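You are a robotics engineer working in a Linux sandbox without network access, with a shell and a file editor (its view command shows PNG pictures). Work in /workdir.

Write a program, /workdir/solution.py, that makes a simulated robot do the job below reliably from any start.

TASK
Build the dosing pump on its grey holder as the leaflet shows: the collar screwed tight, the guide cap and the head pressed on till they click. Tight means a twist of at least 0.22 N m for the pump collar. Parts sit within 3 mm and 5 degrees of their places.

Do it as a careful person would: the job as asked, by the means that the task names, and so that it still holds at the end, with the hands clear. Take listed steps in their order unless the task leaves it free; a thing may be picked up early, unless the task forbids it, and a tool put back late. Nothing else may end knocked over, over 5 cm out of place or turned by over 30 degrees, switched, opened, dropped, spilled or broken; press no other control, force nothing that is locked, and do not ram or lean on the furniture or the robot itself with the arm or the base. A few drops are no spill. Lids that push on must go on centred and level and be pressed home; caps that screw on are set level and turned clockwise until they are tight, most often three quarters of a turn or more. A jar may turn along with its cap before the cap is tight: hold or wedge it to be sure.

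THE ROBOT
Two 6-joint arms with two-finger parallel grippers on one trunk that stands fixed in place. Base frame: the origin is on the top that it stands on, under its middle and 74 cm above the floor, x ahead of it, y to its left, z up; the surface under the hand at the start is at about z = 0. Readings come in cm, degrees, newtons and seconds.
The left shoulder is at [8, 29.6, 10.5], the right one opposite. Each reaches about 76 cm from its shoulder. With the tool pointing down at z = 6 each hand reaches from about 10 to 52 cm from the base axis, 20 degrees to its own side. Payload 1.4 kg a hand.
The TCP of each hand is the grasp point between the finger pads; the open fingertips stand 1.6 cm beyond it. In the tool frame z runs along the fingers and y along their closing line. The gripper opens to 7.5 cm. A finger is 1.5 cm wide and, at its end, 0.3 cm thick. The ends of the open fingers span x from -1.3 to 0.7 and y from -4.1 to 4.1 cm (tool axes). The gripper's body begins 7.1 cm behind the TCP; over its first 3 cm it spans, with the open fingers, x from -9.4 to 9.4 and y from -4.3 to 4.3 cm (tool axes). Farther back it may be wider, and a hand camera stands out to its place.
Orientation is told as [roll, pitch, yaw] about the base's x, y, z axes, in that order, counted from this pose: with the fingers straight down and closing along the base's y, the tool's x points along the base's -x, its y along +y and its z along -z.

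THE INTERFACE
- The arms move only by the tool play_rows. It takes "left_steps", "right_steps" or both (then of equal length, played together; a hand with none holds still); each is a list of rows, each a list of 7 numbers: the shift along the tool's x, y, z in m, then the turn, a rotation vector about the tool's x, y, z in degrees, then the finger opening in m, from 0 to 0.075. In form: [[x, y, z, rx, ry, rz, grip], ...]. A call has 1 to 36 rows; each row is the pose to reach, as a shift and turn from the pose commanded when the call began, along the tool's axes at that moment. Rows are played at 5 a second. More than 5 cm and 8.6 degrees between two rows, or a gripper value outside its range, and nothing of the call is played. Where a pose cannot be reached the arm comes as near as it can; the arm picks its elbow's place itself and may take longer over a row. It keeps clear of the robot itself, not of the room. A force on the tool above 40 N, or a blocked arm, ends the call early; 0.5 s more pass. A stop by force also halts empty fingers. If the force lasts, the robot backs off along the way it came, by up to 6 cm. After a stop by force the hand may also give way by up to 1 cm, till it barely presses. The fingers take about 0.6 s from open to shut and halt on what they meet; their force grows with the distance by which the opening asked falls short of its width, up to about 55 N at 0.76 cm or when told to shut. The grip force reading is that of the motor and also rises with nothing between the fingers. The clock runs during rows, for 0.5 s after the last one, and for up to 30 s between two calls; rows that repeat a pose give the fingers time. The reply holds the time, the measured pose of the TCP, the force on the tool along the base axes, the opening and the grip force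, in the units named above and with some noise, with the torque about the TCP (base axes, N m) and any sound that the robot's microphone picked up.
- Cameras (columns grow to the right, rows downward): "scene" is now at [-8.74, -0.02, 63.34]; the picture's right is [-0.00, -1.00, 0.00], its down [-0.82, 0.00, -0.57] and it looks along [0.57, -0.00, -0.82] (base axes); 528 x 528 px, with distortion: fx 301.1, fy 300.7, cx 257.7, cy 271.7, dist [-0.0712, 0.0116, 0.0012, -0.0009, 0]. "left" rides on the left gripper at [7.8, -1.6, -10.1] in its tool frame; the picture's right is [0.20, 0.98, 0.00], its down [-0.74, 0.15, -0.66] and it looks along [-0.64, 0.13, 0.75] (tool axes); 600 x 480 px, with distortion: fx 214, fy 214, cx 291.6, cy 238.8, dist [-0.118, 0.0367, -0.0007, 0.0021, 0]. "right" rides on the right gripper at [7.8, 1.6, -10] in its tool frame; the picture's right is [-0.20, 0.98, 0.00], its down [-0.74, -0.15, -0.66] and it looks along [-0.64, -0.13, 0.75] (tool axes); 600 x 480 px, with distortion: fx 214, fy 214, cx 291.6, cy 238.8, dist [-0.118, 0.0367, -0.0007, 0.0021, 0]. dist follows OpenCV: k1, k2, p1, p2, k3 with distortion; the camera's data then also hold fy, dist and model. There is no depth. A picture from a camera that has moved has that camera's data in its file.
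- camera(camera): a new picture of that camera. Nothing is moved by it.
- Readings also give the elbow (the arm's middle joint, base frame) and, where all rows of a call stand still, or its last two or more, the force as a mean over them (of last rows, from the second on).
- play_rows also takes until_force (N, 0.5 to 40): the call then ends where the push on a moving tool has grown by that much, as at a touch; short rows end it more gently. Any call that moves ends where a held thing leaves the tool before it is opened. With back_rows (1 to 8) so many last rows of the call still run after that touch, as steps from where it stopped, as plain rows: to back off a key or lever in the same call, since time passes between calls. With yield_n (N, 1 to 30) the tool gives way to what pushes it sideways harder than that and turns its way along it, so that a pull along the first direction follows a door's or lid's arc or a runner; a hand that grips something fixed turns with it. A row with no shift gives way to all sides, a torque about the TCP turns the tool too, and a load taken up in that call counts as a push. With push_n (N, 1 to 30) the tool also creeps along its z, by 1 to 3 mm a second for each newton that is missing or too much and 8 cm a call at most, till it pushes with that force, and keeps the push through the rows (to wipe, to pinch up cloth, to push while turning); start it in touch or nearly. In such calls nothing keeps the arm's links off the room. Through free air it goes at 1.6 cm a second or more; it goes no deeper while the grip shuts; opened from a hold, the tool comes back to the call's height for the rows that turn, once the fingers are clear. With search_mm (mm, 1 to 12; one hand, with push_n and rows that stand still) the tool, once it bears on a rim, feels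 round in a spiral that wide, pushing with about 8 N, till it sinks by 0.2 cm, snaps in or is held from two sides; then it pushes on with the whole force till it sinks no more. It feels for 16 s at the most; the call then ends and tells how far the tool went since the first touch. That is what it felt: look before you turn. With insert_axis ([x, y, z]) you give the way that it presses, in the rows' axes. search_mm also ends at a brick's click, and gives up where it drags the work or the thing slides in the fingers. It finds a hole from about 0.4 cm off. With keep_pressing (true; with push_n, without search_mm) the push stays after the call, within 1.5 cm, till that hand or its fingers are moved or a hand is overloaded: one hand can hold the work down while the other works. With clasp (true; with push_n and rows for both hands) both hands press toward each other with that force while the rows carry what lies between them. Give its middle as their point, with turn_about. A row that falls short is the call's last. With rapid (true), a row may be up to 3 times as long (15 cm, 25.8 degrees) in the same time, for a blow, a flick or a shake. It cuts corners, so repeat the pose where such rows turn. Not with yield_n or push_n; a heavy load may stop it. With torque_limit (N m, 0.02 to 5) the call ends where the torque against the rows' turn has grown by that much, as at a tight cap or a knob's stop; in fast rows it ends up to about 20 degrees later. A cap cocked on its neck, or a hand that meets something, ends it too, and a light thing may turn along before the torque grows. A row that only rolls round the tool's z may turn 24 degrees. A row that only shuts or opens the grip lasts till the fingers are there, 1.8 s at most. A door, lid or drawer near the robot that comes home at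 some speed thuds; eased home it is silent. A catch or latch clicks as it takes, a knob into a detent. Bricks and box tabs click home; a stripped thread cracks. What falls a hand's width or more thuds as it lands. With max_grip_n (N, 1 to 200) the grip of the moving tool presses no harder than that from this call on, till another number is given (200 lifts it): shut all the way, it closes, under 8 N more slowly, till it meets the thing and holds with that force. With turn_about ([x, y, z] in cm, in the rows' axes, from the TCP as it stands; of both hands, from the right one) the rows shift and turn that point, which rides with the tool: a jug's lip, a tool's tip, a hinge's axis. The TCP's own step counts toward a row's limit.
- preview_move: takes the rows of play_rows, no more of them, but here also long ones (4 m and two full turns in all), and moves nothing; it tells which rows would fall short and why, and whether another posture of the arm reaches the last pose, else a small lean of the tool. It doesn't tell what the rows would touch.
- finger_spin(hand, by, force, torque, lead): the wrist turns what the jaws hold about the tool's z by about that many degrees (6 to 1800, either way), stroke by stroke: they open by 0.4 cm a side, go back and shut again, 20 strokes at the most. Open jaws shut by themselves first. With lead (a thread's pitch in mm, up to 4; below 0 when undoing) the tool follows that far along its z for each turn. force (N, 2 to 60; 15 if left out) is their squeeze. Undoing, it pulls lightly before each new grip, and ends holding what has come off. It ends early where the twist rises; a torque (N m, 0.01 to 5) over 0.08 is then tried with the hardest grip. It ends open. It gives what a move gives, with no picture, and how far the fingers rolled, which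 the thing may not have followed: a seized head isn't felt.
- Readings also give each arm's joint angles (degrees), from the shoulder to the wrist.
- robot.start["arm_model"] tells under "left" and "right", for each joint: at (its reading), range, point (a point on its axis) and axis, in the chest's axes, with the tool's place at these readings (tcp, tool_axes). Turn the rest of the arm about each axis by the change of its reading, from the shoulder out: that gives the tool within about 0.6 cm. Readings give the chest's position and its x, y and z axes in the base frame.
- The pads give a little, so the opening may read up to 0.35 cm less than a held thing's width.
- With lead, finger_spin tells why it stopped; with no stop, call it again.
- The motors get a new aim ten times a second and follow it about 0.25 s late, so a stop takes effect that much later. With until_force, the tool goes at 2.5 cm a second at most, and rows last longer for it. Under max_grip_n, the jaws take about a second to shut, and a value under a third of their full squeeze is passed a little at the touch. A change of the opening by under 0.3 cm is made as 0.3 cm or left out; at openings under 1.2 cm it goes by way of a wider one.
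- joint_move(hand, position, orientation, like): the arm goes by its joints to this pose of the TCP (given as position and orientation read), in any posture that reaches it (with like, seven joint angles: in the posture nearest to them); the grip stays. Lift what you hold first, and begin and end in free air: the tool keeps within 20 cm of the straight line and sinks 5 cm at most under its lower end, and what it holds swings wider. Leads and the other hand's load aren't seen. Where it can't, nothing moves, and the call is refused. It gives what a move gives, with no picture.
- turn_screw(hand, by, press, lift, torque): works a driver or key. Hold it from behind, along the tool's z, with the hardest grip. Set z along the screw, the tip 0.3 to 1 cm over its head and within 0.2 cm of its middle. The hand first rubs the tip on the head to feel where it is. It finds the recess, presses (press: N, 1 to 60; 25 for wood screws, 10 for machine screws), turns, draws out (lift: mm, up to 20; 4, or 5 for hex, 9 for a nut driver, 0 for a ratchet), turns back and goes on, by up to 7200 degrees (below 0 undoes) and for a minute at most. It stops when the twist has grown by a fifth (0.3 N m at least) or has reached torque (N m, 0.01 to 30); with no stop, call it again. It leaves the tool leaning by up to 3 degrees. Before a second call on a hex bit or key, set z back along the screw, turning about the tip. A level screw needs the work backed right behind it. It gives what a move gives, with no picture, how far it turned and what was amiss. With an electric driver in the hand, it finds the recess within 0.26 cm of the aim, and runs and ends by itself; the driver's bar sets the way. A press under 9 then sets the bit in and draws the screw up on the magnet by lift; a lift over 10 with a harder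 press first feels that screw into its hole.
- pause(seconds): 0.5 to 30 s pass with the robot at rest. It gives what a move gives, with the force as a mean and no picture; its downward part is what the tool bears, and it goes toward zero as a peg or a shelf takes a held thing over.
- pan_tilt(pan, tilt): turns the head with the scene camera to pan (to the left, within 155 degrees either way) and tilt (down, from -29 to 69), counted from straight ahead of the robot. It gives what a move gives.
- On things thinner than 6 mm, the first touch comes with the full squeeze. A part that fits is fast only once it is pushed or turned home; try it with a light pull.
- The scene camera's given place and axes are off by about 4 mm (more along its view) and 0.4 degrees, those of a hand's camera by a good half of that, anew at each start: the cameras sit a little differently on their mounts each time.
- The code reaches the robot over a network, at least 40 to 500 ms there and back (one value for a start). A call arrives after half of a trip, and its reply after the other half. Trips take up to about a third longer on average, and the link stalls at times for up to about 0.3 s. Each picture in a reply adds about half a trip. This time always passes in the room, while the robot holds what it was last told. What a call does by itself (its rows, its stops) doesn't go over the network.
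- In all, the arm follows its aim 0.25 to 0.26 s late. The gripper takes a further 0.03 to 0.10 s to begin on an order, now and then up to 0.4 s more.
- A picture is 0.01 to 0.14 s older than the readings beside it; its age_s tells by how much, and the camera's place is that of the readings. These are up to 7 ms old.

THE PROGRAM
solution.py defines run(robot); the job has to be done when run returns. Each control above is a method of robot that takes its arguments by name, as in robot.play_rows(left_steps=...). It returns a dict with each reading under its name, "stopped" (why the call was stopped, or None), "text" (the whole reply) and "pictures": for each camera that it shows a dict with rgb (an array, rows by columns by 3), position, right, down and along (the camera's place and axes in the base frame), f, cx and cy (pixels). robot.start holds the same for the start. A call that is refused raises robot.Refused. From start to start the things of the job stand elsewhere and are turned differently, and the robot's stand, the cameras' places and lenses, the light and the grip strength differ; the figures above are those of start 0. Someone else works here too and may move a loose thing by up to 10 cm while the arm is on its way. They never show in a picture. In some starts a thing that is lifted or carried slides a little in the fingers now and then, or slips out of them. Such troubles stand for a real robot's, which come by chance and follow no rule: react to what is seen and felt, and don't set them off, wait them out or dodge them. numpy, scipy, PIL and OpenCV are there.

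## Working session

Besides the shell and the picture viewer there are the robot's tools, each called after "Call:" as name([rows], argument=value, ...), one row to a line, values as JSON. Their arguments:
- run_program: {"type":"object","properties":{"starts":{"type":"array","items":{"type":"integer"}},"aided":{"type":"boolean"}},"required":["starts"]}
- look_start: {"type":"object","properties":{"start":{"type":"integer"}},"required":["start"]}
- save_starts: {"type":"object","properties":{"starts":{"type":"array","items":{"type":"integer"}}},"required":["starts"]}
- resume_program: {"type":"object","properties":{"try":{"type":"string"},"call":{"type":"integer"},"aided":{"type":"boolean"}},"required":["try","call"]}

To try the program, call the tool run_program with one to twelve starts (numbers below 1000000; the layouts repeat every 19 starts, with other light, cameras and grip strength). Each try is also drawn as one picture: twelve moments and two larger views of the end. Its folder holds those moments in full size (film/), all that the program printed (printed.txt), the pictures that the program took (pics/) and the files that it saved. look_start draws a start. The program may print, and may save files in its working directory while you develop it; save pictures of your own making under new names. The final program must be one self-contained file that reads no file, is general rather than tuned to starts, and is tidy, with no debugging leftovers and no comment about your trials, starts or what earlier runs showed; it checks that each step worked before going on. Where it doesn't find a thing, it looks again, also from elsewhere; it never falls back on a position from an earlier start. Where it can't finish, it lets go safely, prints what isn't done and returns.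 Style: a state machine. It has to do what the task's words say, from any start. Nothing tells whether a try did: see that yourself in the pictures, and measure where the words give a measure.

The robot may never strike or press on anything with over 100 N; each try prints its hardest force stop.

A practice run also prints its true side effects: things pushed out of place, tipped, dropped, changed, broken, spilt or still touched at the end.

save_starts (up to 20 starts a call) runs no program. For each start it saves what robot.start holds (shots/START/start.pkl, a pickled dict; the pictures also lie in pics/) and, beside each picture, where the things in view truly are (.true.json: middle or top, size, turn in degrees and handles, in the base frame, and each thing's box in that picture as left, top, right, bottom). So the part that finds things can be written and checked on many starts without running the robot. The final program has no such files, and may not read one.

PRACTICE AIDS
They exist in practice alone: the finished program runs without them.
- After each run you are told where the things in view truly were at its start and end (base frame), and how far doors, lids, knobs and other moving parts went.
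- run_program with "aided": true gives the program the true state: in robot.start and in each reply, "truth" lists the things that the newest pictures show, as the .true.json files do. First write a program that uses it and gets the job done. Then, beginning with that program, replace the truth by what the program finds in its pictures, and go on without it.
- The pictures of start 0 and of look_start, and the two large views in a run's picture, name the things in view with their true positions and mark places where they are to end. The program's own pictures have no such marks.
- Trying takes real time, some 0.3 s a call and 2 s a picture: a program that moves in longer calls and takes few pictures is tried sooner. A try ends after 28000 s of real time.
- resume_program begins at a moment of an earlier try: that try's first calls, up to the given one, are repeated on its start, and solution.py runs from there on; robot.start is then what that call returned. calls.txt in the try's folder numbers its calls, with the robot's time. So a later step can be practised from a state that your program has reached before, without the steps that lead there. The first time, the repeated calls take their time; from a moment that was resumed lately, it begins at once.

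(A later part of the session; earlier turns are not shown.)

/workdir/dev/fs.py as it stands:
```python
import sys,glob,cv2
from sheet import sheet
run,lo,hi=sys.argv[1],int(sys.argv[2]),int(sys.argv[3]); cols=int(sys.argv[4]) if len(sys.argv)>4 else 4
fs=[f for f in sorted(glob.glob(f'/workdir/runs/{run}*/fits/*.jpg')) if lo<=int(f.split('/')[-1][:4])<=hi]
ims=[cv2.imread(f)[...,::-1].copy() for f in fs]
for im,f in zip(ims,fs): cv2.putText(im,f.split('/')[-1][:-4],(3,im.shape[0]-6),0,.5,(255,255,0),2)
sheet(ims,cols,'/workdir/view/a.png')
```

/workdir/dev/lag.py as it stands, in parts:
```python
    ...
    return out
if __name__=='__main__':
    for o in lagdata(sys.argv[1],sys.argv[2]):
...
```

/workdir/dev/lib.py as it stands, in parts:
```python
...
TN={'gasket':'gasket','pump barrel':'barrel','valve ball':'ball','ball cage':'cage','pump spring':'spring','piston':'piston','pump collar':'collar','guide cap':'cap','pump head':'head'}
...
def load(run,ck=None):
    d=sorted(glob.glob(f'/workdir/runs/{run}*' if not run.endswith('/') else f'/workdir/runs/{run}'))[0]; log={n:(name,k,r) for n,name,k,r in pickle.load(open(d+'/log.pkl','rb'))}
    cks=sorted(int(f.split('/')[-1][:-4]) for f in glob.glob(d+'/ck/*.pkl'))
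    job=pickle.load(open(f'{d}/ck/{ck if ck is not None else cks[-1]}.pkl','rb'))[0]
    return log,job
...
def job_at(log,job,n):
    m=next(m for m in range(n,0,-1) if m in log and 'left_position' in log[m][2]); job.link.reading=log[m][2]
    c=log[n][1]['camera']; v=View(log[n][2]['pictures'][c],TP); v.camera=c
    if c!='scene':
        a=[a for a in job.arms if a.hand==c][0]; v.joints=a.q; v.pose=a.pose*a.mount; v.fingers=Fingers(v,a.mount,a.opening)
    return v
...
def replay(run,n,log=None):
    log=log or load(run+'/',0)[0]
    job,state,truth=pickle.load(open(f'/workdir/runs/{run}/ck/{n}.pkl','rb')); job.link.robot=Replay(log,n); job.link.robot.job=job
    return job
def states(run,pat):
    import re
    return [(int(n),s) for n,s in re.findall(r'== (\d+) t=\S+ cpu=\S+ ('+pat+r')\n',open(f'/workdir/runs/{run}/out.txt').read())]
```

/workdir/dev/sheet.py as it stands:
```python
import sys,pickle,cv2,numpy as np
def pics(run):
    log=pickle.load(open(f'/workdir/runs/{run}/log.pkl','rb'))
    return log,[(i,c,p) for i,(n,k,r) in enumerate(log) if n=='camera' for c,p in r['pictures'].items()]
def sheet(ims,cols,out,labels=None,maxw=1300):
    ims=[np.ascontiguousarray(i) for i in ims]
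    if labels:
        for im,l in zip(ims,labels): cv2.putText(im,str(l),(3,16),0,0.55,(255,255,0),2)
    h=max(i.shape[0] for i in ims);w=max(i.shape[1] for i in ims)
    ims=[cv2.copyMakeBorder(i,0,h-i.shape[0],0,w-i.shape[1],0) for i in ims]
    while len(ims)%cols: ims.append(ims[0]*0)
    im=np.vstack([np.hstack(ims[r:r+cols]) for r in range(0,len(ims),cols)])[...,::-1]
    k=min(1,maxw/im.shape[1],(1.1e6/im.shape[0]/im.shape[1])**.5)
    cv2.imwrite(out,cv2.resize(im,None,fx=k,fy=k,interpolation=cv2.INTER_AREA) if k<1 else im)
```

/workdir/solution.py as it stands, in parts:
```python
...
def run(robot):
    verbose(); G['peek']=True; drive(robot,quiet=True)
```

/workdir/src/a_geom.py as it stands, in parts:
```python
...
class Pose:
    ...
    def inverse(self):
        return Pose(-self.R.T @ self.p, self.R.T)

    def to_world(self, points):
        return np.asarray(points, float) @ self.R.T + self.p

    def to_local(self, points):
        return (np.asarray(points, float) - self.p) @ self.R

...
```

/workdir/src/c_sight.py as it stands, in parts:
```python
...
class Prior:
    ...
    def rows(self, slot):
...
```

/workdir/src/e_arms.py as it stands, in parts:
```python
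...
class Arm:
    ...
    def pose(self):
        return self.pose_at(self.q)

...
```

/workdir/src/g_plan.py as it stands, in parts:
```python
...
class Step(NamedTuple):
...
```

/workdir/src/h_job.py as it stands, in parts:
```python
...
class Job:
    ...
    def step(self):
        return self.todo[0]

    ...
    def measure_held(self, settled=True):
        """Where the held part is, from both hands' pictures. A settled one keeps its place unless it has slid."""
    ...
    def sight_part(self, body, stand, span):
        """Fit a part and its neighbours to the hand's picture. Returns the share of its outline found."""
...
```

Call:
run_program(starts=[21,22,20,26,27,28], aided=true)

```text
start 21: the program ran to its end; ended at 828 s after 518 calls; force stops 0; side effects: none; picture: runs/026_start21/film.png
truly, at the start (base frame, cm): gasket middle [39.5, 12.7, 1.9], turned -94.0 degrees; pump barrel middle [44.3, 5.3, 4.2], turned 69.0 degrees; valve ball middle [24.1, 23.1, 0.8], turned 61.0 degrees; ball cage middle [31.7, -9.5, 0.9], turned 1.0 degrees; pump spring middle [38.6, 21.4, 1.5], turned -97.0 degrees; piston middle [31.9, -26.8, 3.8], turned -95.0 degrees; pump collar middle [40.5, -11.4, 1.1], turned -77.0 degrees; guide cap middle [40.9, -29.6, 1.0], turned 165.0 degrees; pump head middle [24.5, -19.0, 1.5], turned 135.0 degrees; green screw cap middle [30.5, 36.0, 1.8], turned -90.0 degrees; blue dish soap bottle middle [41.0, 35.0, 6.9], turned -83.0 degrees; blue nozzle middle [27.5, 42.0, 0.9], turned -90.0 degrees; yellow nozzle middle [28.5, 48.0, 0.9], turned -90.0 degrees; green dust cover middle [27.5, 55.0, 1.3], turned -90.0 degrees; leaflet middle [61.2, -2.4, 13.3], turned -96.0 degrees; leaflet middle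 [61.9, 59.0, 13.3], turned -90.0 degrees
truly, at the end (base frame, cm): piston middle [33.1, 0.0, 11.6], turned -55.0 degrees; pump collar middle [33.0, 0.0, 7.9], turned -63.0 degrees; guide cap middle [33.1, 0.0, 10.3], turned -146.0 degrees; pump head middle [33.1, -2.5, 15.4], turned -89.0 degrees; green screw cap middle [30.5, 36.0, 1.8], turned -90.0 degrees; blue nozzle middle [27.5, 42.0, 0.9], turned -90.0 degrees; blue dish soap bottle middle [41.0, 35.0, 6.9], turned -83.0 degrees; yellow nozzle middle [28.5, 48.0, 0.9], turned -90.0 degrees
piston: it does not sit right
END
finish_

start 22: the program ran to its end; ended at 395 s after 226 calls; force stops 0; side effects: none; picture: runs/026_start22/film.png
truly, at the start (base frame, cm): gasket middle [33.6, 6.9, 1.9], turned -90.0 degrees; pump barrel middle [18.8, 27.7, 4.2], turned -63.0 degrees; valve ball middle [33.6, 24.4, 0.8], turned -135.0 degrees; ball cage middle [42.4, -4.3, 0.9], turned 164.0 degrees; pump spring middle [43.9, -10.8, 1.5], turned -39.0 degrees; piston middle [13.4, -6.6, 3.8], turned -77.0 degrees; pump collar middle [42.1, 6.9, 1.1], turned -3.0 degrees; guide cap middle [25.8, -16.5, 1.0], turned 11.0 degrees; pump head middle [38.2, -23.2, 1.5], turned 173.0 degrees; blue dish soap bottle middle [36.0, 30.0, 6.9], turned -83.0 degrees; green screw cap middle [25.5, 31.0, 1.8], turned -90.0 degrees; blue nozzle middle [22.5, 37.0, 0.9], turned -90.0 degrees; yellow nozzle middle [23.5, 43.0, 0.9], turned -90.0 degrees; leaflet middle [56.9, -9.0, 13.3], turned -90.0 degrees; green dust cover middle [22.5, 50.0, 1.3], turned -90.0 degrees; leaflet middle [56.9, 54.0, 13.3], turned -90.0 degrees
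truly, at the end (base frame, cm): gasket middle [28.0, -5.0, 8.2], turned -66.0 degrees; pump barrel middle [28.0, -4.9, 6.0], turned -122.0 degrees; valve ball middle [34.6, 26.6, 0.8], turned 95.0 degrees; ball cage middle [42.4, -4.3, 0.9], turned 164.0 degrees; pump spring middle [43.9, -10.8, 1.5], turned -39.0 degrees; piston middle [13.4, -6.6, 3.8], turned -77.0 degrees; pump collar middle [42.1, 6.9, 1.1], turned -3.0 degrees; guide cap middle [25.8, -16.5, 1.0], turned 11.0 degrees; pump head middle [38.2, -23.2, 1.5], turned 173.0 degrees; blue dish soap bottle middle [36.0, 30.0, 6.9], turned -83.0 degrees; green screw cap middle [25.5, 31.0, 1.8], turned -90.0 degrees; blue nozzle middle [22.5, 37.0, 0.9], turned -90.0 degrees; yellow nozzle middle [23.5, 43.0, 0.9], turned -90.0 degrees; green dust cover middle [22.5, 50.0, 1.3], turned -90.0 degrees; leaflet middle [56.9, 54.0, 13.3], turned -90.0 degrees; green dish soap bottle middle [37.0, 70.0, 6.9], turned -99.0 degrees
barrel: joint_move was refused: it found no way there; nothing moved
ball: the fingers have not got it
ball: the fingers have not got it
ball: no grasp reaches it
ball: no grasp reaches it
ball: no grasp reaches it
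ball: no grasp reaches it
ball: no grasp reaches it
ball: no grasp reaches it
ball: no grasp reaches it
Not done: ball, cage, spring, piston, collar, cap, head
END
recover_ball

start 20: the program ran to its end; ended at 935 s after 527 calls; force stops 0; side effects: none; picture: runs/026_start20/film.png
truly, at the start (base frame, cm): gasket middle [39.6, 12.5, 1.9], turned -92.0 degrees; pump barrel middle [18.1, 0.9, 4.2], turned -112.0 degrees; valve ball middle [41.6, 0.0, 0.8], turned 138.0 degrees; ball cage middle [27.9, 19.2, 0.9], turned -38.0 degrees; pump spring middle [39.7, -27.2, 1.5], turned -90.0 degrees; piston middle [35.3, 21.1, 3.8], turned 69.0 degrees; pump collar middle [18.4, -7.7, 1.1], turned -86.0 degrees; guide cap middle [17.3, -16.0, 1.0], turned 149.0 degrees; pump head middle [35.4, -14.2, 1.5], turned 70.0 degrees; blue dish soap bottle middle [41.0, 35.0, 6.9], turned -83.0 degrees; green screw cap middle [30.5, 36.0, 1.8], turned -90.0 degrees; blue nozzle middle [27.5, 42.0, 0.9], turned -90.0 degrees; leaflet middle [61.2, -12.0, 13.3], turned -91.0 degrees; yellow nozzle middle [28.5, 48.0, 0.9], turned -90.0 degrees; green dust cover middle [27.5, 55.0, 1.3], turned -90.0 degrees; leaflet middle [61.9, 59.0, 13.3], turned -90.0 degrees
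truly, at the end (base frame, cm): piston middle [33.1, 0.0, 11.6], turned 34.0 degrees; pump collar middle [33.0, 0.0, 7.9], turned -106.0 degrees; guide cap middle [33.0, 0.0, 10.3], turned 102.0 degrees; pump head middle [33.2, -2.5, 15.4], turned -89.0 degrees; green screw cap middle [30.5, 36.0, 1.8], turned -90.0 degrees; blue nozzle middle [27.5, 42.0, 0.9], turned -90.0 degrees; blue dish soap bottle middle [41.0, 35.0, 6.9], turned -83.0 degrees; yellow nozzle middle [28.5, 48.0, 0.9], turned -90.0 degrees
head: it is not where it was seen
END
finish_

start 26: the program ran to its end; ended at 8 s after 19 calls; force stops 0; side effects: none; picture: runs/026_start26/film.png
truly, at the start (base frame, cm): gasket middle [34.1, 7.5, 1.9], turned -89.0 degrees; pump barrel middle [10.6, -1.0, 4.2], turned 103.0 degrees; valve ball middle [27.7, 23.5, 0.8], turned -18.0 degrees; ball cage middle [31.9, 17.0, 0.9], turned 91.0 degrees; pump spring middle [34.8, -26.7, 1.5], turned -138.0 degrees; piston middle [42.0, 13.3, 3.8], turned -19.0 degrees; pump collar middle [14.9, -11.0, 1.1], turned 7.0 degrees; guide cap middle [23.3, -17.5, 1.0], turned 148.0 degrees; pump head middle [39.4, -11.4, 1.5], turned 170.0 degrees; blue dish soap bottle middle [36.0, 30.0, 6.9], turned -83.0 degrees; green screw cap middle [25.5, 31.0, 1.8], turned -90.0 degrees; blue nozzle middle [22.5, 37.0, 0.9], turned -90.0 degrees; yellow nozzle middle [23.5, 43.0, 0.9], turned -90.0 degrees; leaflet middle [56.9, -9.0, 13.3], turned -90.0 degrees; green dust cover middle [22.5, 50.0, 1.3], turned -90.0 degrees; leaflet middle [56.9, 54.0, 13.3], turned -90.0 degrees
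truly, at the end (base frame, cm): gasket middle [34.1, 7.5, 1.9], turned -89.0 degrees; pump barrel middle [10.6, -1.0, 4.2], turned 103.0 degrees; valve ball middle [27.7, 23.5, 0.8], turned -18.0 degrees; ball cage middle [31.9, 17.0, 0.9], turned 91.0 degrees; pump spring middle [34.8, -26.7, 1.5], turned -138.0 degrees; piston middle [42.0, 13.3, 3.8], turned -19.0 degrees; pump collar middle [14.9, -11.0, 1.1], turned 7.0 degrees; guide cap middle [23.3, -17.5, 1.0], turned 148.0 degrees; pump head middle [39.4, -11.4, 1.5], turned 170.0 degrees; blue dish soap bottle middle [36.0, 30.0, 6.9], turned -83.0 degrees; green screw cap middle [25.5, 31.0, 1.8], turned -90.0 degrees; blue nozzle middle [22.5, 37.0, 0.9], turned -90.0 degrees; yellow nozzle middle [23.5, 43.0, 0.9], turned -90.0 degrees; leaflet middle [56.9, -9.0, 13.3], turned -90.0 degrees; green dust cover middle [22.5, 50.0, 1.3], turned -90.0 degrees; leaflet middle [56.9, 54.0, 13.3], turned -90.0 degrees
gasket: play_rows was refused: 0.0751 is not a number from 0 to 0.075
gasket: play_rows was refused: 0.0751 is not a number from 0 to 0.075
gasket: play_rows was refused: 0.0751 is not a number from 0 to 0.075
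gasket: play_rows was refused: 0.0751 is not a number from 0 to 0.075
gasket: play_rows was refused: 0.0751 is not a number from 0 to 0.075
gasket: play_rows was refused: 0.0751 is not a number from 0 to 0.075
gasket: play_rows was refused: 0.0751 is not a number from 0 to 0.075
gasket: play_rows was refused: 0.0751 is not a number from 0 to 0.075
gasket: play_rows was refused: 0.0751 is not a number from 0 to 0.075
Not done: gasket, barrel, ball, cage, spring, piston, collar, cap, head
END
recover_gasket

start 27: the program ran to its end; ended at 13 s after 19 calls; force stops 0; side effects: none; picture: runs/026_start27/film.png
truly, at the start (base frame, cm): gasket middle [38.7, 11.9, 1.9], turned -91.0 degrees; pump barrel middle [17.4, 14.9, 4.2], turned 72.0 degrees; valve ball middle [46.0, 4.7, 0.8], turned 101.0 degrees; ball cage middle [48.5, 21.5, 0.9], turned 106.0 degrees; pump spring middle [29.9, -19.9, 1.5], turned 120.0 degrees; piston middle [23.5, 1.7, 3.8], turned -130.0 degrees; pump collar middle [24.2, -12.4, 1.1], turned 83.0 degrees; guide cap middle [40.8, -10.2, 1.0], turned -66.0 degrees; pump head middle [38.8, -32.7, 1.5], turned -6.0 degrees; green screw cap middle [30.5, 36.0, 1.8], turned -90.0 degrees; blue dish soap bottle middle [41.0, 35.0, 6.9], turned -83.0 degrees; blue nozzle middle [27.5, 42.0, 0.9], turned -90.0 degrees; yellow nozzle middle [28.5, 48.0, 0.9], turned -90.0 degrees; green dust cover middle [27.5, 55.0, 1.3], turned -90.0 degrees; leaflet middle [60.8, -9.3, 13.3], turned -92.0 degrees; leaflet middle [61.9, 59.0, 13.3], turned -90.0 degrees
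truly, at the end (base frame, cm): gasket middle [38.7, 11.9, 1.9], turned -91.0 degrees; pump barrel middle [17.4, 14.9, 4.2], turned 72.0 degrees; valve ball middle [46.0, 4.7, 0.8], turned 101.0 degrees; ball cage middle [48.5, 21.5, 0.9], turned 106.0 degrees; pump spring middle [29.9, -19.9, 1.5], turned 120.0 degrees; piston middle [23.5, 1.7, 3.8], turned -130.0 degrees; pump collar middle [24.2, -12.4, 1.1], turned 83.0 degrees; guide cap middle [40.8, -10.2, 1.0], turned -66.0 degrees; pump head middle [38.8, -32.7, 1.5], turned -6.0 degrees; green screw cap middle [30.5, 36.0, 1.8], turned -90.0 degrees; blue dish soap bottle middle [41.0, 35.0, 6.9], turned -83.0 degrees; blue nozzle middle [27.5, 42.0, 0.9], turned -90.0 degrees; yellow nozzle middle [28.5, 48.0, 0.9], turned -90.0 degrees; green dust cover middle [27.5, 55.0, 1.3], turned -90.0 degrees; leaflet middle [60.8, -9.3, 13.3], turned -92.0 degrees; leaflet middle [61.9, 59.0, 13.3], turned -90.0 degrees
gasket: play_rows was refused: 0.0751 is not a number from 0 to 0.075
gasket: play_rows was refused: 0.0751 is not a number from 0 to 0.075
gasket: play_rows was refused: 0.0751 is not a number from 0 to 0.075
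gasket: play_rows was refused: 0.0751 is not a number from 0 to 0.075
gasket: play_rows was refused: 0.0751 is not a number from 0 to 0.075
gasket: play_rows was refused: 0.0751 is not a number from 0 to 0.075
gasket: play_rows was refused: 0.0751 is not a number from 0 to 0.075
gasket: play_rows was refused: 0.0751 is not a number from 0 to 0.075
gasket: play_rows was refused: 0.0751 is not a number from 0 to 0.075
Not done: gasket, barrel, ball, cage, spring, piston, collar, cap, head
END
recover_gasket

start 28: the program ran to its end; ended at 840 s after 490 calls; force stops 0; side effects: none; picture: runs/026_start28/film.png
truly, at the start (base frame, cm): gasket middle [38.7, 12.5, 1.9], turned -90.0 degrees; pump barrel middle [21.6, 13.2, 4.2], turned -176.0 degrees; valve ball middle [44.1, -5.4, 0.8], turned 142.0 degrees; ball cage middle [43.0, 4.5, 0.9], turned -42.0 degrees; pump spring middle [40.3, -29.9, 1.5], turned -4.0 degrees; piston middle [40.3, -22.3, 3.8], turned -175.0 degrees; pump collar middle [24.1, -16.9, 1.1], turned -51.0 degrees; guide cap middle [21.4, -2.4, 1.0], turned -19.0 degrees; pump head middle [37.9, -6.7, 1.5], turned 66.0 degrees; green screw cap middle [30.5, 36.0, 1.8], turned -90.0 degrees; blue dish soap bottle middle [41.0, 35.0, 6.9], turned -83.0 degrees; blue nozzle middle [27.5, 42.0, 0.9], turned -90.0 degrees; yellow nozzle middle [28.5, 48.0, 0.9], turned -90.0 degrees; green dust cover middle [27.5, 55.0, 1.3], turned -90.0 degrees; leaflet middle [62.7, 5.8, 13.3], turned -89.0 degrees; leaflet middle [61.9, 59.0, 13.3], turned -90.0 degrees
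truly, at the end (base frame, cm): piston middle [33.1, 0.0, 11.6], turned -141.0 degrees; pump collar middle [33.0, 0.0, 7.9], turned -43.0 degrees; guide cap middle [33.0, 0.0, 10.3], turned -29.0 degrees; pump head middle [33.1, -2.5, 15.4], turned -89.0 degrees; green screw cap middle [30.5, 36.0, 1.8], turned -90.0 degrees; blue nozzle middle [27.5, 42.0, 0.9], turned -90.0 degrees; blue dish soap bottle middle [41.0, 35.0, 6.9], turned -83.0 degrees; yellow nozzle middle [28.5, 48.0, 0.9], turned -90.0 degrees
END
finish_
```

```bash
cd /workdir/dev; python rep.py 026_start21,026_start22,026_start20,026_start28; grep -B6 -A3 "refused" ../runs/026_start22/out.txt | cut -c1-200;  grep -A60 "find_ball" ../runs/026_start22/out.txt | head -42 | cut -c1-170
```

```text
026_start20
   0 gask 95 o0.47 4x 75/98>75/74 d0.03 z8.00 t0.6 T2/8.0 a5   l-63/17|0.04 0.01 7.96 0.3 0.78 0 z 8.0, 8.4
  59 barr 76 o3.5 7x 87/84>90/80 d0.01 z1.90 t0.7 T2/1.8 a2   l1/22|-0.08 0.14 1.88 0.9 0.88 0 z 1.8, 10.2
 106 ball 57 o1.45 7x 53/100>93/93 d0.12 z9.93 t1.3 T13/9.7 a4   l-45/22
 151 cage 00 o2.85 6x 62/76>34/83 d0.02 z8.78 t0.7 T0/9.4 a1   l1/22
 188 spri 66 o2.55 6x 71/42>71/36 d0.76 z9.17 t2.1 T11/9.9 a3   r0/22
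 227 pist 92 o1.3 5x 88/100>67/0 d0.06 z8.06 t0.4 T1/7.9 a2   l0/22|0.02 -0.02 7.88 0.6 0.95 1 z 7.8, 15.4
 261 coll 91 o5.55 8x 62/46>66/78 d0.04 z7.69 t0.4 T0/7.7 a7  twist 0.47 free 0.08 r-1/27|-0. 0.07 7.7 0.4 0.93 0 z 7.7, 9.8|-0.02 0.05 6.9 0.2 0.89 0 z 6.9, 9.0
 361 cap 84 o4.08 11x 86/62>77/50 d0.00 z9.32 t0.5 T0/9.3 a5 -13.0  r45/22| snap']
|-0. -0.01 9.3 0.5 0.77 0 z 9.3, 11.3
 431 head 56 o3.85 7x 70/54>71/72 d0.03 z13.99 t1.0 T0/13.9 a7 -22.0  r15/22|r91/27|head: it is not where it was seen|r-31/22|r-1/27| snap']

026_start21
   0 gask 96 o0.61 5x 90/100>62/73 d0.06 z8.05 t0.4 T1/8.1 a8   l-63/22|-0.06 0.07 7.96 0.7 0.75 0 z 8.0, 8.4
  66 barr 68 o3.46 6x 82/76>93/81 d0.06 z2.10 t0.2 T1/2.1 a4   l-0/22|-0.03 -0.05 1.82 0.6 0.84 0 z 1.8, 10.2
 109 ball 39 o1.5 7x 76/45>81/100 d0.10 z10.04 t0.2 T18/9.9 a3   l0/7|[123 play_rows] None ['right hand out of reach, approached as far as t
 154 cage 94 o2.88 6x 87/71>88/20 d0.07 z9.36 t0.4 T1/9.3 a2   r15/22
 192 spri 44 o2.53 9x 59/85>81/100 d0.09 z8.35 t0.4 T1/8.5 a0   l-0/22
 242 pist 36 o1.28 12x 82/84>90/100 d0.09 z8.06 t0.3 T2/8.0 a3   r0/22|-0.34 -0.31 8.33 1.9 0.57 0 z 7.8, 15.4|piston: it does not sit right|r0/22|0. -0.07 7.74 1.1 1.00 0 z 7.8, 15.4
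 316 coll 81 o5.6 7x 86/48>86/81 d0.09 z7.63 t0.3 T0/7.7 a4  twist 0.46 free 0.07 r-0/22|-0.05 0.06 7.59 0.8 0.96 0 z 7.7, 9.8|-0.07 0.07 6.79 1.0 0.88 0 z 6.9, 9.0
 413 cap 86 o4.06 8x 88/68>83/43 d0.08 z9.22 t0.9 T0/9.3 a3 -13.0  r1/22| snap']
|-0.01 0.05 9.19 0.8 0.77 0 z 9.3, 11.3
 466 head 82 o3.87 7x 82/75>81/48 d0.21 z13.96 t0.0 T2/13.8 a2 -19.0  r-91/22| snap']
|-0.11 -0. 13.94 0.4 0.89 1 z 13.9, 16.9
026_start22
   0 gask 83 o0.58 8x 86/97>60/52 d0.05 z8.03 t0.4 T11/7.9 a4   l-43/22|-0.05 -0.02 7.88 0.5 0.77 0 z 8.0, 8.4
  73 barr 90 o3.49 9x 93/66>85/74 d0.05 z1.88 t0.1 T0/1.9 a6   r-1/42|barrel: joint_move was refused: it found no way there; nothing moved|r30/42|-0.06 0.03 1.74 0.0 0.85 0 z 1.8, 10.2
 146 ball a9   l47/42|ball: the fingers have not got it|l77/37|ball: the fingers have not got it|ball: no grasp reaches it|ball: no grasp reaches it
026_start28
   0 gask 86 o0.59 6x 84/97>70/73 d0.09 z7.98 t0.1 T2/8.0 a3   l-59/22|[41 play_rows] None ['right hand out of reach, approached as far as th|-0.08 0.09 7.93 0.7 0.73 0 z 8.0, 8.4
  63 barr 77 o3.49 6x 87/71>94/75 d0.05 z1.78 t0.3 T1/1.8 a2   l0/22|0.09 -0.04 1.8 1.2 0.83 0 z 1.8, 10.2
 104 ball 57 o1.47 5x 94/100>100/100 d0.05 z10.04 t1.0 T20/9.8 a2   r0/22
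 141 cage 86 o2.87 5x 62/67>41/43 d0.00 z9.47 t1.9 T2/9.5 a4   l0/22
 180 spri 63 o2.56 6x 75/96>76/100 d0.23 z8.66 t3.2 T1/8.7 a1   r0/22
 220 pist 00 o1.3 8x 95/100>94/0 d0.08 z8.01 t0.7 T2/7.9 a4   r-1/22|0.05 0.02 7.77 1.2 1.00 0 z 7.8, 15.4
 270 coll 86 o5.6 6x 79/57>82/68 d0.09 z7.64 t0.1 T0/7.7 a8  twist 0.46 free 0.08 r-1/22|-0.04 0.06 7.63 0.7 0.90 0 z 7.7, 9.8|-0.06 0.05 6.85 0.5 0.92 0 z 6.9, 9.0
 365 cap 85 o4.05 8x 76/74>70/62 d0.01 z9.25 t0.5 T1/9.3 a3 -10.0  r0/22| snap']
|-0.02 0.02 9.23 0.8 0.82 0 z 9.3, 11.3
 418 head 53 o3.84 8x 78/80>71/84 d0.15 z13.92 t0.3 T2/13.8 a3 -19.0  r-0/22|r91/22| snap']
|-0.09 -0.01 13.94 1.2 0.86 1 z 13.9, 16.9
== 73 t=113.9 cpu=33 find_barrel
  scan 1 cap(26,-17) cage(42,-4) coll(42,6) head(40,-24) ball(33,24) pist(14,-7) barr(19,28) spri(43,-10)
== 76 t=122.5 cpu=37 approach_barrel
  grasp right [77.47 42.    5.72  0.  ] radial 78
== 78 t=138.2 cpu=39 pick_barrel
  part [18.47 27.64  0.  ] sup 0.96 toolerr [ 0.11 -0.16  5.06] true [18.8, 27.7, 4.2] tilt 0 z [0.0, 8.4]
barrel: joint_move was refused: it found no way there; nothing moved
== 79 t=138.2 cpu=39 recover_barrel
  grip (5.7,) 5.7 0.0
     slide err [ 0.    0.01 -0.  ]
== 146 t=238.7 cpu=56 find_ball
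  scan 1 cap(26,-17) cage(42,-4) coll(42,6) head(41,-24) ball(33,24) pist(14,-7) spri(43,-10)
== 148 t=243.0 cpu=60 approach_ball
  grasp left [32.56 42.    3.8   0.  ] radial -14
== 149 t=250.8 cpu=60 pick_ball
  part [33.06 23.74 -0.  ] sup 0.79 toolerr [0.35 0.04 5.02] true [33.6, 24.4, 0.8] tilt 0 z [0.0, 1.6]
     anchor left
     slide err [ 0.07 -0.02 -0.1 ]
  part [32.66 23.11 -0.  ] sup 0.54 toolerr [0.46 0.49 1.97] true [33.6, 24.4, 0.8] tilt 0 z [0.0, 1.6]
     anchor left
     slide err [ 0.1  -0.08  0.02]
  part [32.37 23.07 -0.  ] sup 0.75 toolerr [ 0.43 -0.01  0.73] true [33.6, 24.4, 0.8] tilt 0 z [0.0, 1.6]
     anchor left
     slide err [-0.02 -0.09  0.04]
  part [31.92 22.73 -0.  ] sup 0.61 toolerr [0.4  0.18 0.06] true [33.6, 24.4, 0.8] tilt 0 z [0.0, 1.6]
  grip (0, 15) 0.0 18.9
     slide err [-0.1   0.1  -0.18]
ball: the fingers have not got it
== 161 t=264.2 cpu=61 recover_ball
  grip (2.9000000000000004,) 2.91 0.1
     slide err [-0.1   0.09 -0.18]
== 163 t=267.2 cpu=61 find_ball
     anchor left
  scan 1 cap(26,-17) cage(42,-4) coll(42,6) head(41,-24) pist(14,-7) spri(43,-10) ball(33,24)
== 166 t=272.1 cpu=64 approach_ball
  grasp left [62.56 37.    3.8   0.  ] radial -14
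== 167 t=281.0 cpu=65 pick_ball
  part [32.98 23.29 -0.  ] sup 0.57 toolerr [0.28 0.53 4.66] true [33.6, 24.4, 0.8] tilt 0 z [0.0, 1.6]
     slide err [ 0.03  0.04 -0.02]
  part [33.19 23.24 -0.  ] sup 0.57 toolerr [-0.18  0.13  2.1 ] true [33.6, 24.4, 0.8] tilt 0 z [0.0, 1.6]
     slide err [-0.03 -0.03 -0.02]
  part [33.25 23.35 -0.  ] sup 0.64 toolerr [-0.09 -0.11  0.79] true [33.6, 24.4, 0.8] tilt 0 z [0.0, 1.6]
     slide err [ 0.06 -0.03  0.07]
  part [33.08 23.45 -0.  ] sup 0.71 toolerr [ 0.23 -0.11  0.12] true [33.6, 24.4, 0.8] tilt 0 z [0.0, 1.6]
  grip (0, 15) 0.0 10.4
     slide err [-0.16  0.02 -0.02]
ball: the fingers have not got it
== 176 t=292.4 cpu=65 recover_ball
  grip (2.9000000000000004,) 2.91 0.0
     slide err [-0.06  0.11 -0.16]
== 178 t=295.3 cpu=65 find_ball
     anchor left
```

```bash
cd /workdir/dev; cat > slides.py <<'E'
from lib import *
import re
Step.__new__.__defaults__=(0,0,0,0)
for d in sorted(sum((glob.glob(f'/workdir/runs/{a}*') for a in sys.argv[1].split(',')),[])):
    out=[]; prev=None
    for l in open(d+'/out.txt'):
        m=re.match(r'== (\d+) t=(\S+) cpu=\S+ (\w+)_(\w*)',l)
        if m:
            n,t,st,part=m.groups()
            if st=='carry': prev=pickle.load(open(f'{d}/ck/{n}.pkl','rb'))[0].in_hand.p
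        m=re.match(r'  held .* in \[(.*?)\]',l)
        if m:
            p=np.array(m.group(1).split(),float)
            if np.linalg.norm(p-prev)>.3: out.append(f'{part[:4]}@{st[:3]}{n}:{(p-prev).round(1)}')
            prev=p
    print(d.split('/')[-1],*out)
E
python slides.py 025,026 | sed 's/  */ /g'; grep -A32 "carry_spring" ../runs/026_start20/out.txt | grep -v "err\|anchor" | cut -c1-175; grep -A60 "find_head" ../runs/026_start20/out.txt | grep "part\|grasp\|scan\|head:" | head -12 | cut -c1-150
```

```text
025_start20 ball@ali133:[-0.9 0.1 0.7] ball@ali133:[ 0.2 -0.1 -0.5] cage@ins180:[0.2 0. 0.7] spri@ins228:[ 0.6 -0. -0.7] spri@ins228:[ 0.6 -0.1 -0.4]
025_start21 barr@ali83:[ 0.5 -0.3 0.5]
025_start22
025_start24 cage@ali171:[ 0.2 0. -0.3] spri@ali210:[-0.4 0. 0.2] pist@ins279:[-0.2 0.2 -0.1]
025_start25 ball@ali125:[-0.6 -0. 0.4] cage@ali164:[ 0. 0. -0.4] cage@ins181:[0.2 0. 0.7] spri@ali204:[ 0.3 0. -0.6] pist@ins260:[-0.7 -0. 0.4]
026_start20 ball@ali121:[-0.8 0.1 0.9] ball@ali121:[ 0.3 -0. -0.6] cage@ins177:[ 0.2 -0. 0.7]
026_start21 ball@ali124:[-1.1 0.1 0.7] ball@ali124:[ 0.4 -0. -0.6] pist@ali293:[-0.5 -0. 0.6]
026_start22 barr@ali102:[ 0.2 0.3 -0.1]
026_start26
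026_start27
026_start28 cage@ali159:[-0.2 0. -0.2] spri@ali194:[ 0.3 -0. -0.6]
== 202 t=332.2 cpu=73 carry_spring
== 204 t=339.8 cpu=73 align_spring
  held [ 0.04  0.24 12.58] tilt 0.7 yaw 44 sup [0.71 0.42] in [ 0.6  -0.02  3.67] o 2.55 F [-3.2, -3.6, -3.4] true [32.3, -0.7, 14.9] tilt 1 z [13.4, 16.4]
  held [ 0.02  0.03 11.17] tilt 0.5 yaw 43 sup [0.79 0.38] in [ 0.58 -0.02  3.66] o 2.55 F [3.0, 4.0, 3.1] true [32.3, -0.9, 13.4] tilt 1 z [11.9, 15.0]
  held [-0.01 -0.03 10.69] tilt 0.2 yaw 43 sup [0.79 0.35] in [ 0.58 -0.03  3.64] o 2.55 F [3.0, 2.9, 1.9] true [32.2, -1.0, 12.9] tilt 1 z [11.4, 14.5]
== 212 t=346.9 cpu=77 insert_spring
  held [ 0.03 -0.03  9.7 ] tilt 0.6 yaw 44 sup [0.69 0.58] in [ 0.48 -0.04  3.66] o 2.55 F [-0.2, 0.8, 1.0] true [32.3, -1.0, 12.0] tilt 0 z [10.4, 13.5]
  held [ 0.05 -0.09  9.41] tilt 0.7 yaw 44 sup [0.75 0.33] in [ 0.49 -0.04  3.67] o 2.55 F [1.4, 2.8, 4.5] true [32.2, -1.1, 11.7] tilt 0 z [10.2, 13.2]
  held [0.56 0.52 9.17] tilt 2.1 yaw 44 sup [0.71 0.36] in [ 0.53 -0.05  3.71] o 2.52 F [0.4, 1.3, 5.7] true [32.5, -0.7, 11.7] tilt 11 z [9.9, 13.5]
== 221 t=357.8 cpu=82 let_go_spring
  grip (3.9000000000000004,) 3.92 0.0
== 223 t=362.7 cpu=82 peek_spring
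== 227 t=372.0 cpu=82 done_spring
== 227 t=372.0 cpu=82 find_piston
  scan 1 cap(18,-16) head(35,-16) coll(18,-7) pist(36,22)
== 230 t=377.4 cpu=85 approach_piston
  grasp left [-15.85  22.     3.5    0.  ] radial -16
== 231 t=382.9 cpu=85 pick_piston
  scan 1 head(35,-16)
  grasp right [40.93 22.    6.16  0.  ] radial 26
  part [ 34.62 -16.18   0.  ] sup 0.98 toolerr [ 0.08 -0.24  4.6 ] true [35.4, -14.2, 1.5] tilt 0 z [0.0, 2.9] yaw 70.0
  part [ 34.6  -16.17  -0.  ] sup 0.93 toolerr [0.07 0.03 1.91] true [35.4, -14.2, 1.5] tilt 0 z [0.0, 2.9] yaw 70.0
  part [ 34.62 -16.18  -0.  ] sup 0.95 toolerr [0.04 0.03 0.67] true [35.4, -14.2, 1.5] tilt 0 z [0.0, 2.9] yaw 70.0
  part [ 34.63 -16.18  -0.  ] sup 0.96 toolerr [0.03 0.07 0.05] true [35.4, -14.2, 1.5] tilt 0 z [0.0, 2.9] yaw 70.0
  scan 1 head(30,-19)
  grasp right [114.6   27.     6.16   0.  ] radial 24
  part [ 26.71 -15.8   -0.  ] sup 0.87 toolerr [ 3.17 -3.75  4.36] true [28.5, -17.2, 1.5] tilt 0 z [0.0, 2.9] yaw -37.0
head: it is not where it was seen
  scan 1 head(26,-15)
  grasp right [ 5.97 22.    6.16  0.  ] radial 37
```

```bash
cd /workdir/dev; grep -A14 "approach_spring" ../runs/026_start20/out.txt | grep "part\|grasp" | cut -c1-150;  grep -A30 "approach_ball" ../runs/026_start20/out.txt | grep "part\|grasp\|held" | cut -c1-175; ls ../runs/026_start20/fits | grep "spring\|_ball" | tr '\n' ' '; python fs.py 026_start20 192 207 4
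```

```text
  grasp right [ 5.44 22.    4.8   0.  ] radial 5
  part [ 39.84 -26.71  -0.  ] sup 0.77 toolerr [-0.48 -0.18  4.7 ] true [39.7, -27.2, 1.5] tilt 0 z [0.0, 3.0]
  part [ 40.33 -26.52  -0.01] sup 0.66 toolerr [-0.43 -0.17  2.5 ] true [39.7, -27.2, 1.5] tilt 0 z [0.0, 3.0]
  part [ 40.71 -26.71  -0.  ] sup 0.74 toolerr [-0.36  0.2   0.83] true [39.7, -27.2, 1.5] tilt 0 z [0.0, 3.0]
  part [ 41.01 -26.68  -0.  ] sup 0.72 toolerr [-0.31 -0.03  0.18] true [39.7, -27.2, 1.5] tilt 0 z [0.0, 3.0]
  grasp left [-85.07  22.     3.8    0.  ] radial -40
  part [41.53  1.07  0.  ] sup 0.79 toolerr [ 0.09 -0.39  4.34] true [41.6, 0.0, 0.8] tilt 0 z [0.0, 1.6]
  part [41.58  1.39 -0.  ] sup 0.68 toolerr [-0.11 -0.41  1.7 ] true [41.6, 0.0, 0.8] tilt 0 z [0.0, 1.6]
  part [41.79  1.37  0.  ] sup 0.71 toolerr [-0.2   0.23  0.44] true [41.6, 0.0, 0.8] tilt 0 z [0.0, 1.6]
  part [41.73  1.19 -0.  ] sup 0.57 toolerr [0.13 0.2  0.15] true [41.6, 0.0, 0.8] tilt 0 z [0.0, 1.6]
  held [ 0.31 -0.03 12.6 ] tilt 0.8 yaw 37 sup [0.53 1.  ] in [0.25 0.   2.08] o 1.45 F [3.2, -2.8, 1.9] true [33.6, -0.4, 13.3] tilt 12 z [12.3, 14.3]
  held [ 0.93 -0.64 10.83] tilt 8.5 yaw 41 sup [0.86 0.45] in [-0.52  0.07  2.97] o 1.45 F [3.8, -2.7, 1.9] true [33.5, -0.3, 12.1] tilt 12 z [11.1, 13.1]
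  held [-0.43  0.43 11.14] tilt 0.3 yaw 39 sup [0.87 0.62] in [-0.24  0.02  2.41] o 1.45 F [2.3, -2.6, 1.3] true [32.4, 0.5, 11.9] tilt 14 z [10.9, 12.9]
  held [-0.01 -0.08 11.4 ] tilt 1.3 yaw 39 sup [0.8  0.64] in [-0.22  0.02  2.41] o 1.45 F [0.1, 0.3, 0.1] true [32.8, 0.0, 12.2] tilt 15 z [11.2, 13.2]
  held [-0.02 -0.06 11.4 ] tilt 1.3 yaw 39 sup [0.87 0.6 ] in [-0.21  0.02  2.4 ] o 1.45 F [0.8, 0.4, 0.4] true [32.8, 0.0, 12.2] tilt 15 z [11.2, 13.2]
  held [-0.01 -0.01 11.4 ] tilt 1.3 yaw 39 sup [0.8  0.67] in [-0.2   0.01  2.38] o 1.45 F [-0.2, 0.1, 0.7] true [32.9, 0.1, 12.2] tilt 14 z [11.2, 13.2]
0110_pick_ball_33.jpg 0112_pick_ball_34.jpg 0114_pick_ball_35.jpg 0117_pick_ball_36.jpg 0123_align_ball_37.jpg 0123_align_ball_38.jpg 0126_align_ball_39.jpg 0126_align_ball_40.jpg 0126_align_ball_41.jpg 0129_align_ball_42.jpg 0129_align_ball_43.jpg 0135_align_ball_44.jpg 0135_align_ball_45.jpg 0138_align_ball_46.jpg 0138_align_ball_47.jpg 0142_align_ball_48.jpg 0142_align_ball_49.jpg 0146_insert_ball_50.jpg 0146_insert_ball_51.jpg 0194_pick_spring_72.jpg 0196_pick_spring_73.jpg 0198_pick_spring_74.jpg 0200_pick_spring_75.jpg 0206_align_spring_76.jpg 0206_align_spring_77.jpg 0206_align_spring_78.jpg 0209_align_spring_79.jpg 0209_align_spring_80.jpg 0209_align_spring_81.jpg 0212_align_spring_82.jpg 0212_align_spring_83.jpg 0212_align_spring_84.jpg 0215_insert_spring_85.jpg 0215_insert_spring_86.jpg 0215_insert_spring_87.jpg 0218_insert_spring_88.jpg 0218_insert_spring_89.jpg 0218_insert_spring_90.jpg 0221_insert_spring_91.jpg 0221_insert_spring_92.jpg 0221_insert_spring_93.jpg 
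```

View /workdir/view/a.png

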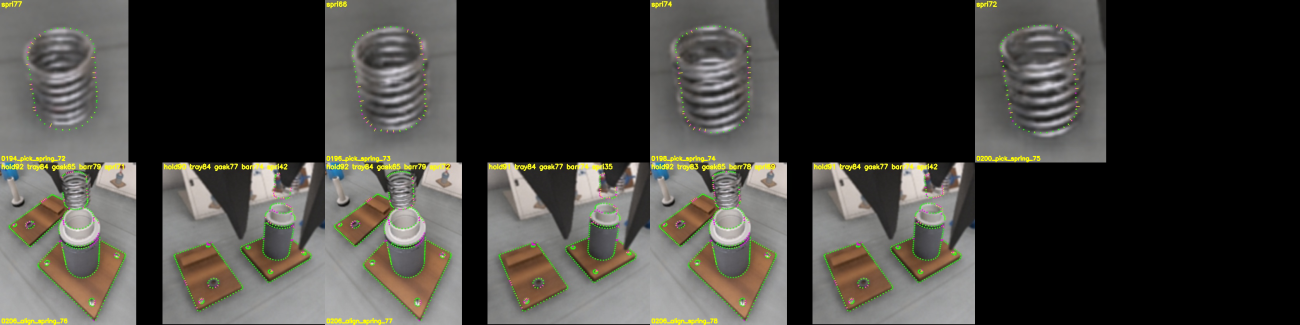

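```bash
cd /workdir/dev; cp -r ../src /tmp/src_old; cat > ev.py <<'E'
"""replay picks and held measurements against truth"""
import lib
from lib import *
import re,collections
H={'gasket':.4,'barrel':8.4,'ball':1.56,'cage':1.8,'spring':3.0,'piston':7.6,'collar':2.1,'cap':2.0}
RN={v:k for k,v in TN.items()}
def evaluate(run,parts):
    log=load(run+'/',0)[0]; S=states(run,r'\w+'); rows=[]
    for i,(n,s) in enumerate(S):
        part=s.split('_')[-1]
        if not s.startswith('pick') or part not in parts or i+2>=len(S) or not S[i+2][1].startswith('align'): continue
        job=replay(run,n,log); R=job.link.robot; arm=job.arm; body=job.bench.loose[part]; stand=body.pose
        hp=job.bench.holder.pose.p; off=np.r_[hp[:2]-[33 if hp[0]>30.5 else 28,0 if hp[1]>-2.5 else -5],0]
        cams=[m for m in range(n+1,S[i+1][0]+1) if m in log and log[m][0]=='camera']; views=[]; sh=[]; track=[]
        for m,span in zip(cams,(24,8,6,4)):
            if NEW: sh.append(job.sight_part(body,stand,views,span))
            else:
                seen=body.pose; sh.append(job.sight_part(body,stand,span))
                if span==4 and sh[-1]<.3: body.pose=seen
            track.append(body.pose)
        job.in_hand=arm.pose.inverse()*body.pose; job.in_hand.p[1]+=job.grasp.aside-job.in_hand.to_world(UP*job.step.tip)[1]
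        first=job.in_hand.to_world(UP*H[part]/2); firsts=[(arm.pose.inverse()*p).to_world(UP*H[part]/2)-first for p in track]
        job.held=job.bench.loose.pop(part); arm.grip=0
        for a in job.arms: a.drift=np.zeros(6)
        end=next(m for m,x in S[i+1:] if x.split('_')[0] not in('carry','align','insert')); errs=[]; m=S[i+2][0]
        while m<end-1:
            m+=1
            if m in log and m+1 in log and log[m][0]==log[m+1][0]=='camera' and log[m][1]['camera']==arm.hand and log[m-1][0]!='camera':
                while R.n<m-1:
                    R.n+=1
                    if R.n in log and 'left_position' in log[R.n][2]: job.link.reading=log[R.n][2]
                try: shares=job.measure_held(settled=bool(errs))
                except Setback: break
                t=[t for k in(m,m+1) for t in log[k][2]['truth'] if t['name']==RN[part]]
                if t:
                    true=np.array(t[0]['centre'])+off
                    if not errs: e0=first-arm.pose.to_local(true)
                    errs.append(job.held.pose.to_world(UP*H[part]/2)-true)
        if not errs: continue
        E=np.array(errs); xy=np.linalg.norm(E[:,:2],axis=1)
        rows.append((part,np.linalg.norm(e0),xy.mean(),xy.max(),np.abs(E[:,2]).max()))
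        if VERB or np.linalg.norm(e0)>.45 or xy.max()>.4 or np.abs(E[:,2]).max()>.45: print(run[1:3]+run[9:],part,'pick',e0.round(1),min(sh).round(2),'xy',xy.round(1),'z',E[:,2].round(1))
    return rows
NEW='views' in Job.sight_part.__code__.co_varnames[:Job.sight_part.__code__.co_argcount]; VERB=False
RUNS=['025_start20','025_start24','025_start25','026_start20','026_start21','026_start22','026_start28']
def main(parts,runs=RUNS):
    import multiprocessing as mp
    with mp.Pool(2) as p: rows=sum(p.starmap(evaluate,[(r,parts) for r in runs]),[])
    for part in parts:
        A=np.array([r[1:] for r in rows if r[0]==part])
        if len(A): print(f'{part:7} n{len(A)} pick {A[:,0].mean():.2f}/{A[:,0].max():.2f} xy {A[:,1].mean():.2f}/{A[:,2].max():.2f} z {A[:,3].mean():.2f}/{A[:,3].max():.2f}')
if __name__=='__main__': main(sys.argv[1:] or list(H))
E
export OMP_NUM_THREADS=1; time python ev.py | sed 's/  */ /g'
```

```text
2620 ball pick [ 0.4 0. -0.1] 0.57 xy [0.5 0.7 0.2 0.2 0.2 0.1 0.1] z [ 0.1 -0.5 0. -0. -0. -0. 0. ]
2620 cage pick [0.1 0.1 0.1] 0.96 xy [0.1 0.1 0.1 0.1 0.1 0.1] z [ 0.1 0.1 0.1 0. 0.1 -0.6]
2620 spring pick [-0.7 0.1 1.1] 0.66 xy [1.2 1.3 1.3 1.2 1.3 1.6] z [-0.8 -0.7 -0.7 -0.8 -0.8 -1. ]
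2622 gasket pick [-0.1 0.1 0.1] 0.83 xy [0.1 0. 0. 0.1 0.1 0.1 0.1 0.1] z [-0.1 -0.1 -0.2 -0.4 -0.3 -0.5 -0.5 -0.6]
2628 cage pick [ 0.4 -0.1 0.2] 0.86 xy [0.2 0.2 0.2 0.1 0.1] z [-0. -0. -0.1 -0.1 -0.1]
2628 spring pick [-0.3 0.2 0.6] 0.63 xy [0.2 0.2 0.2 0.3 0.2 0.2] z [-0. -0.1 0.1 0. -0. -0.1]
gasket n7 pick 0.15/0.21 xy 0.05/0.13 z 0.19/0.57
barrel n7 pick 0.16/0.29 xy 0.08/0.17 z 0.09/0.13
ball n6 pick 0.55/0.96 xy 0.17/0.87 z 0.32/0.71
cage n6 pick 0.33/0.56 xy 0.10/0.23 z 0.19/0.62
spring n6 pick 0.68/1.35 xy 0.36/1.56 z 0.39/1.03
piston n7 pick 0.32/0.91 xy 0.14/0.43 z 0.14/0.21
collar n6 pick 0.20/0.28 xy 0.10/0.26 z 0.13/0.19
cap n6 pick 0.24/0.33 xy 0.12/0.23 z 0.11/0.14
real	2m56.726s
user	5m36.258s
sys	0m1.824s
```

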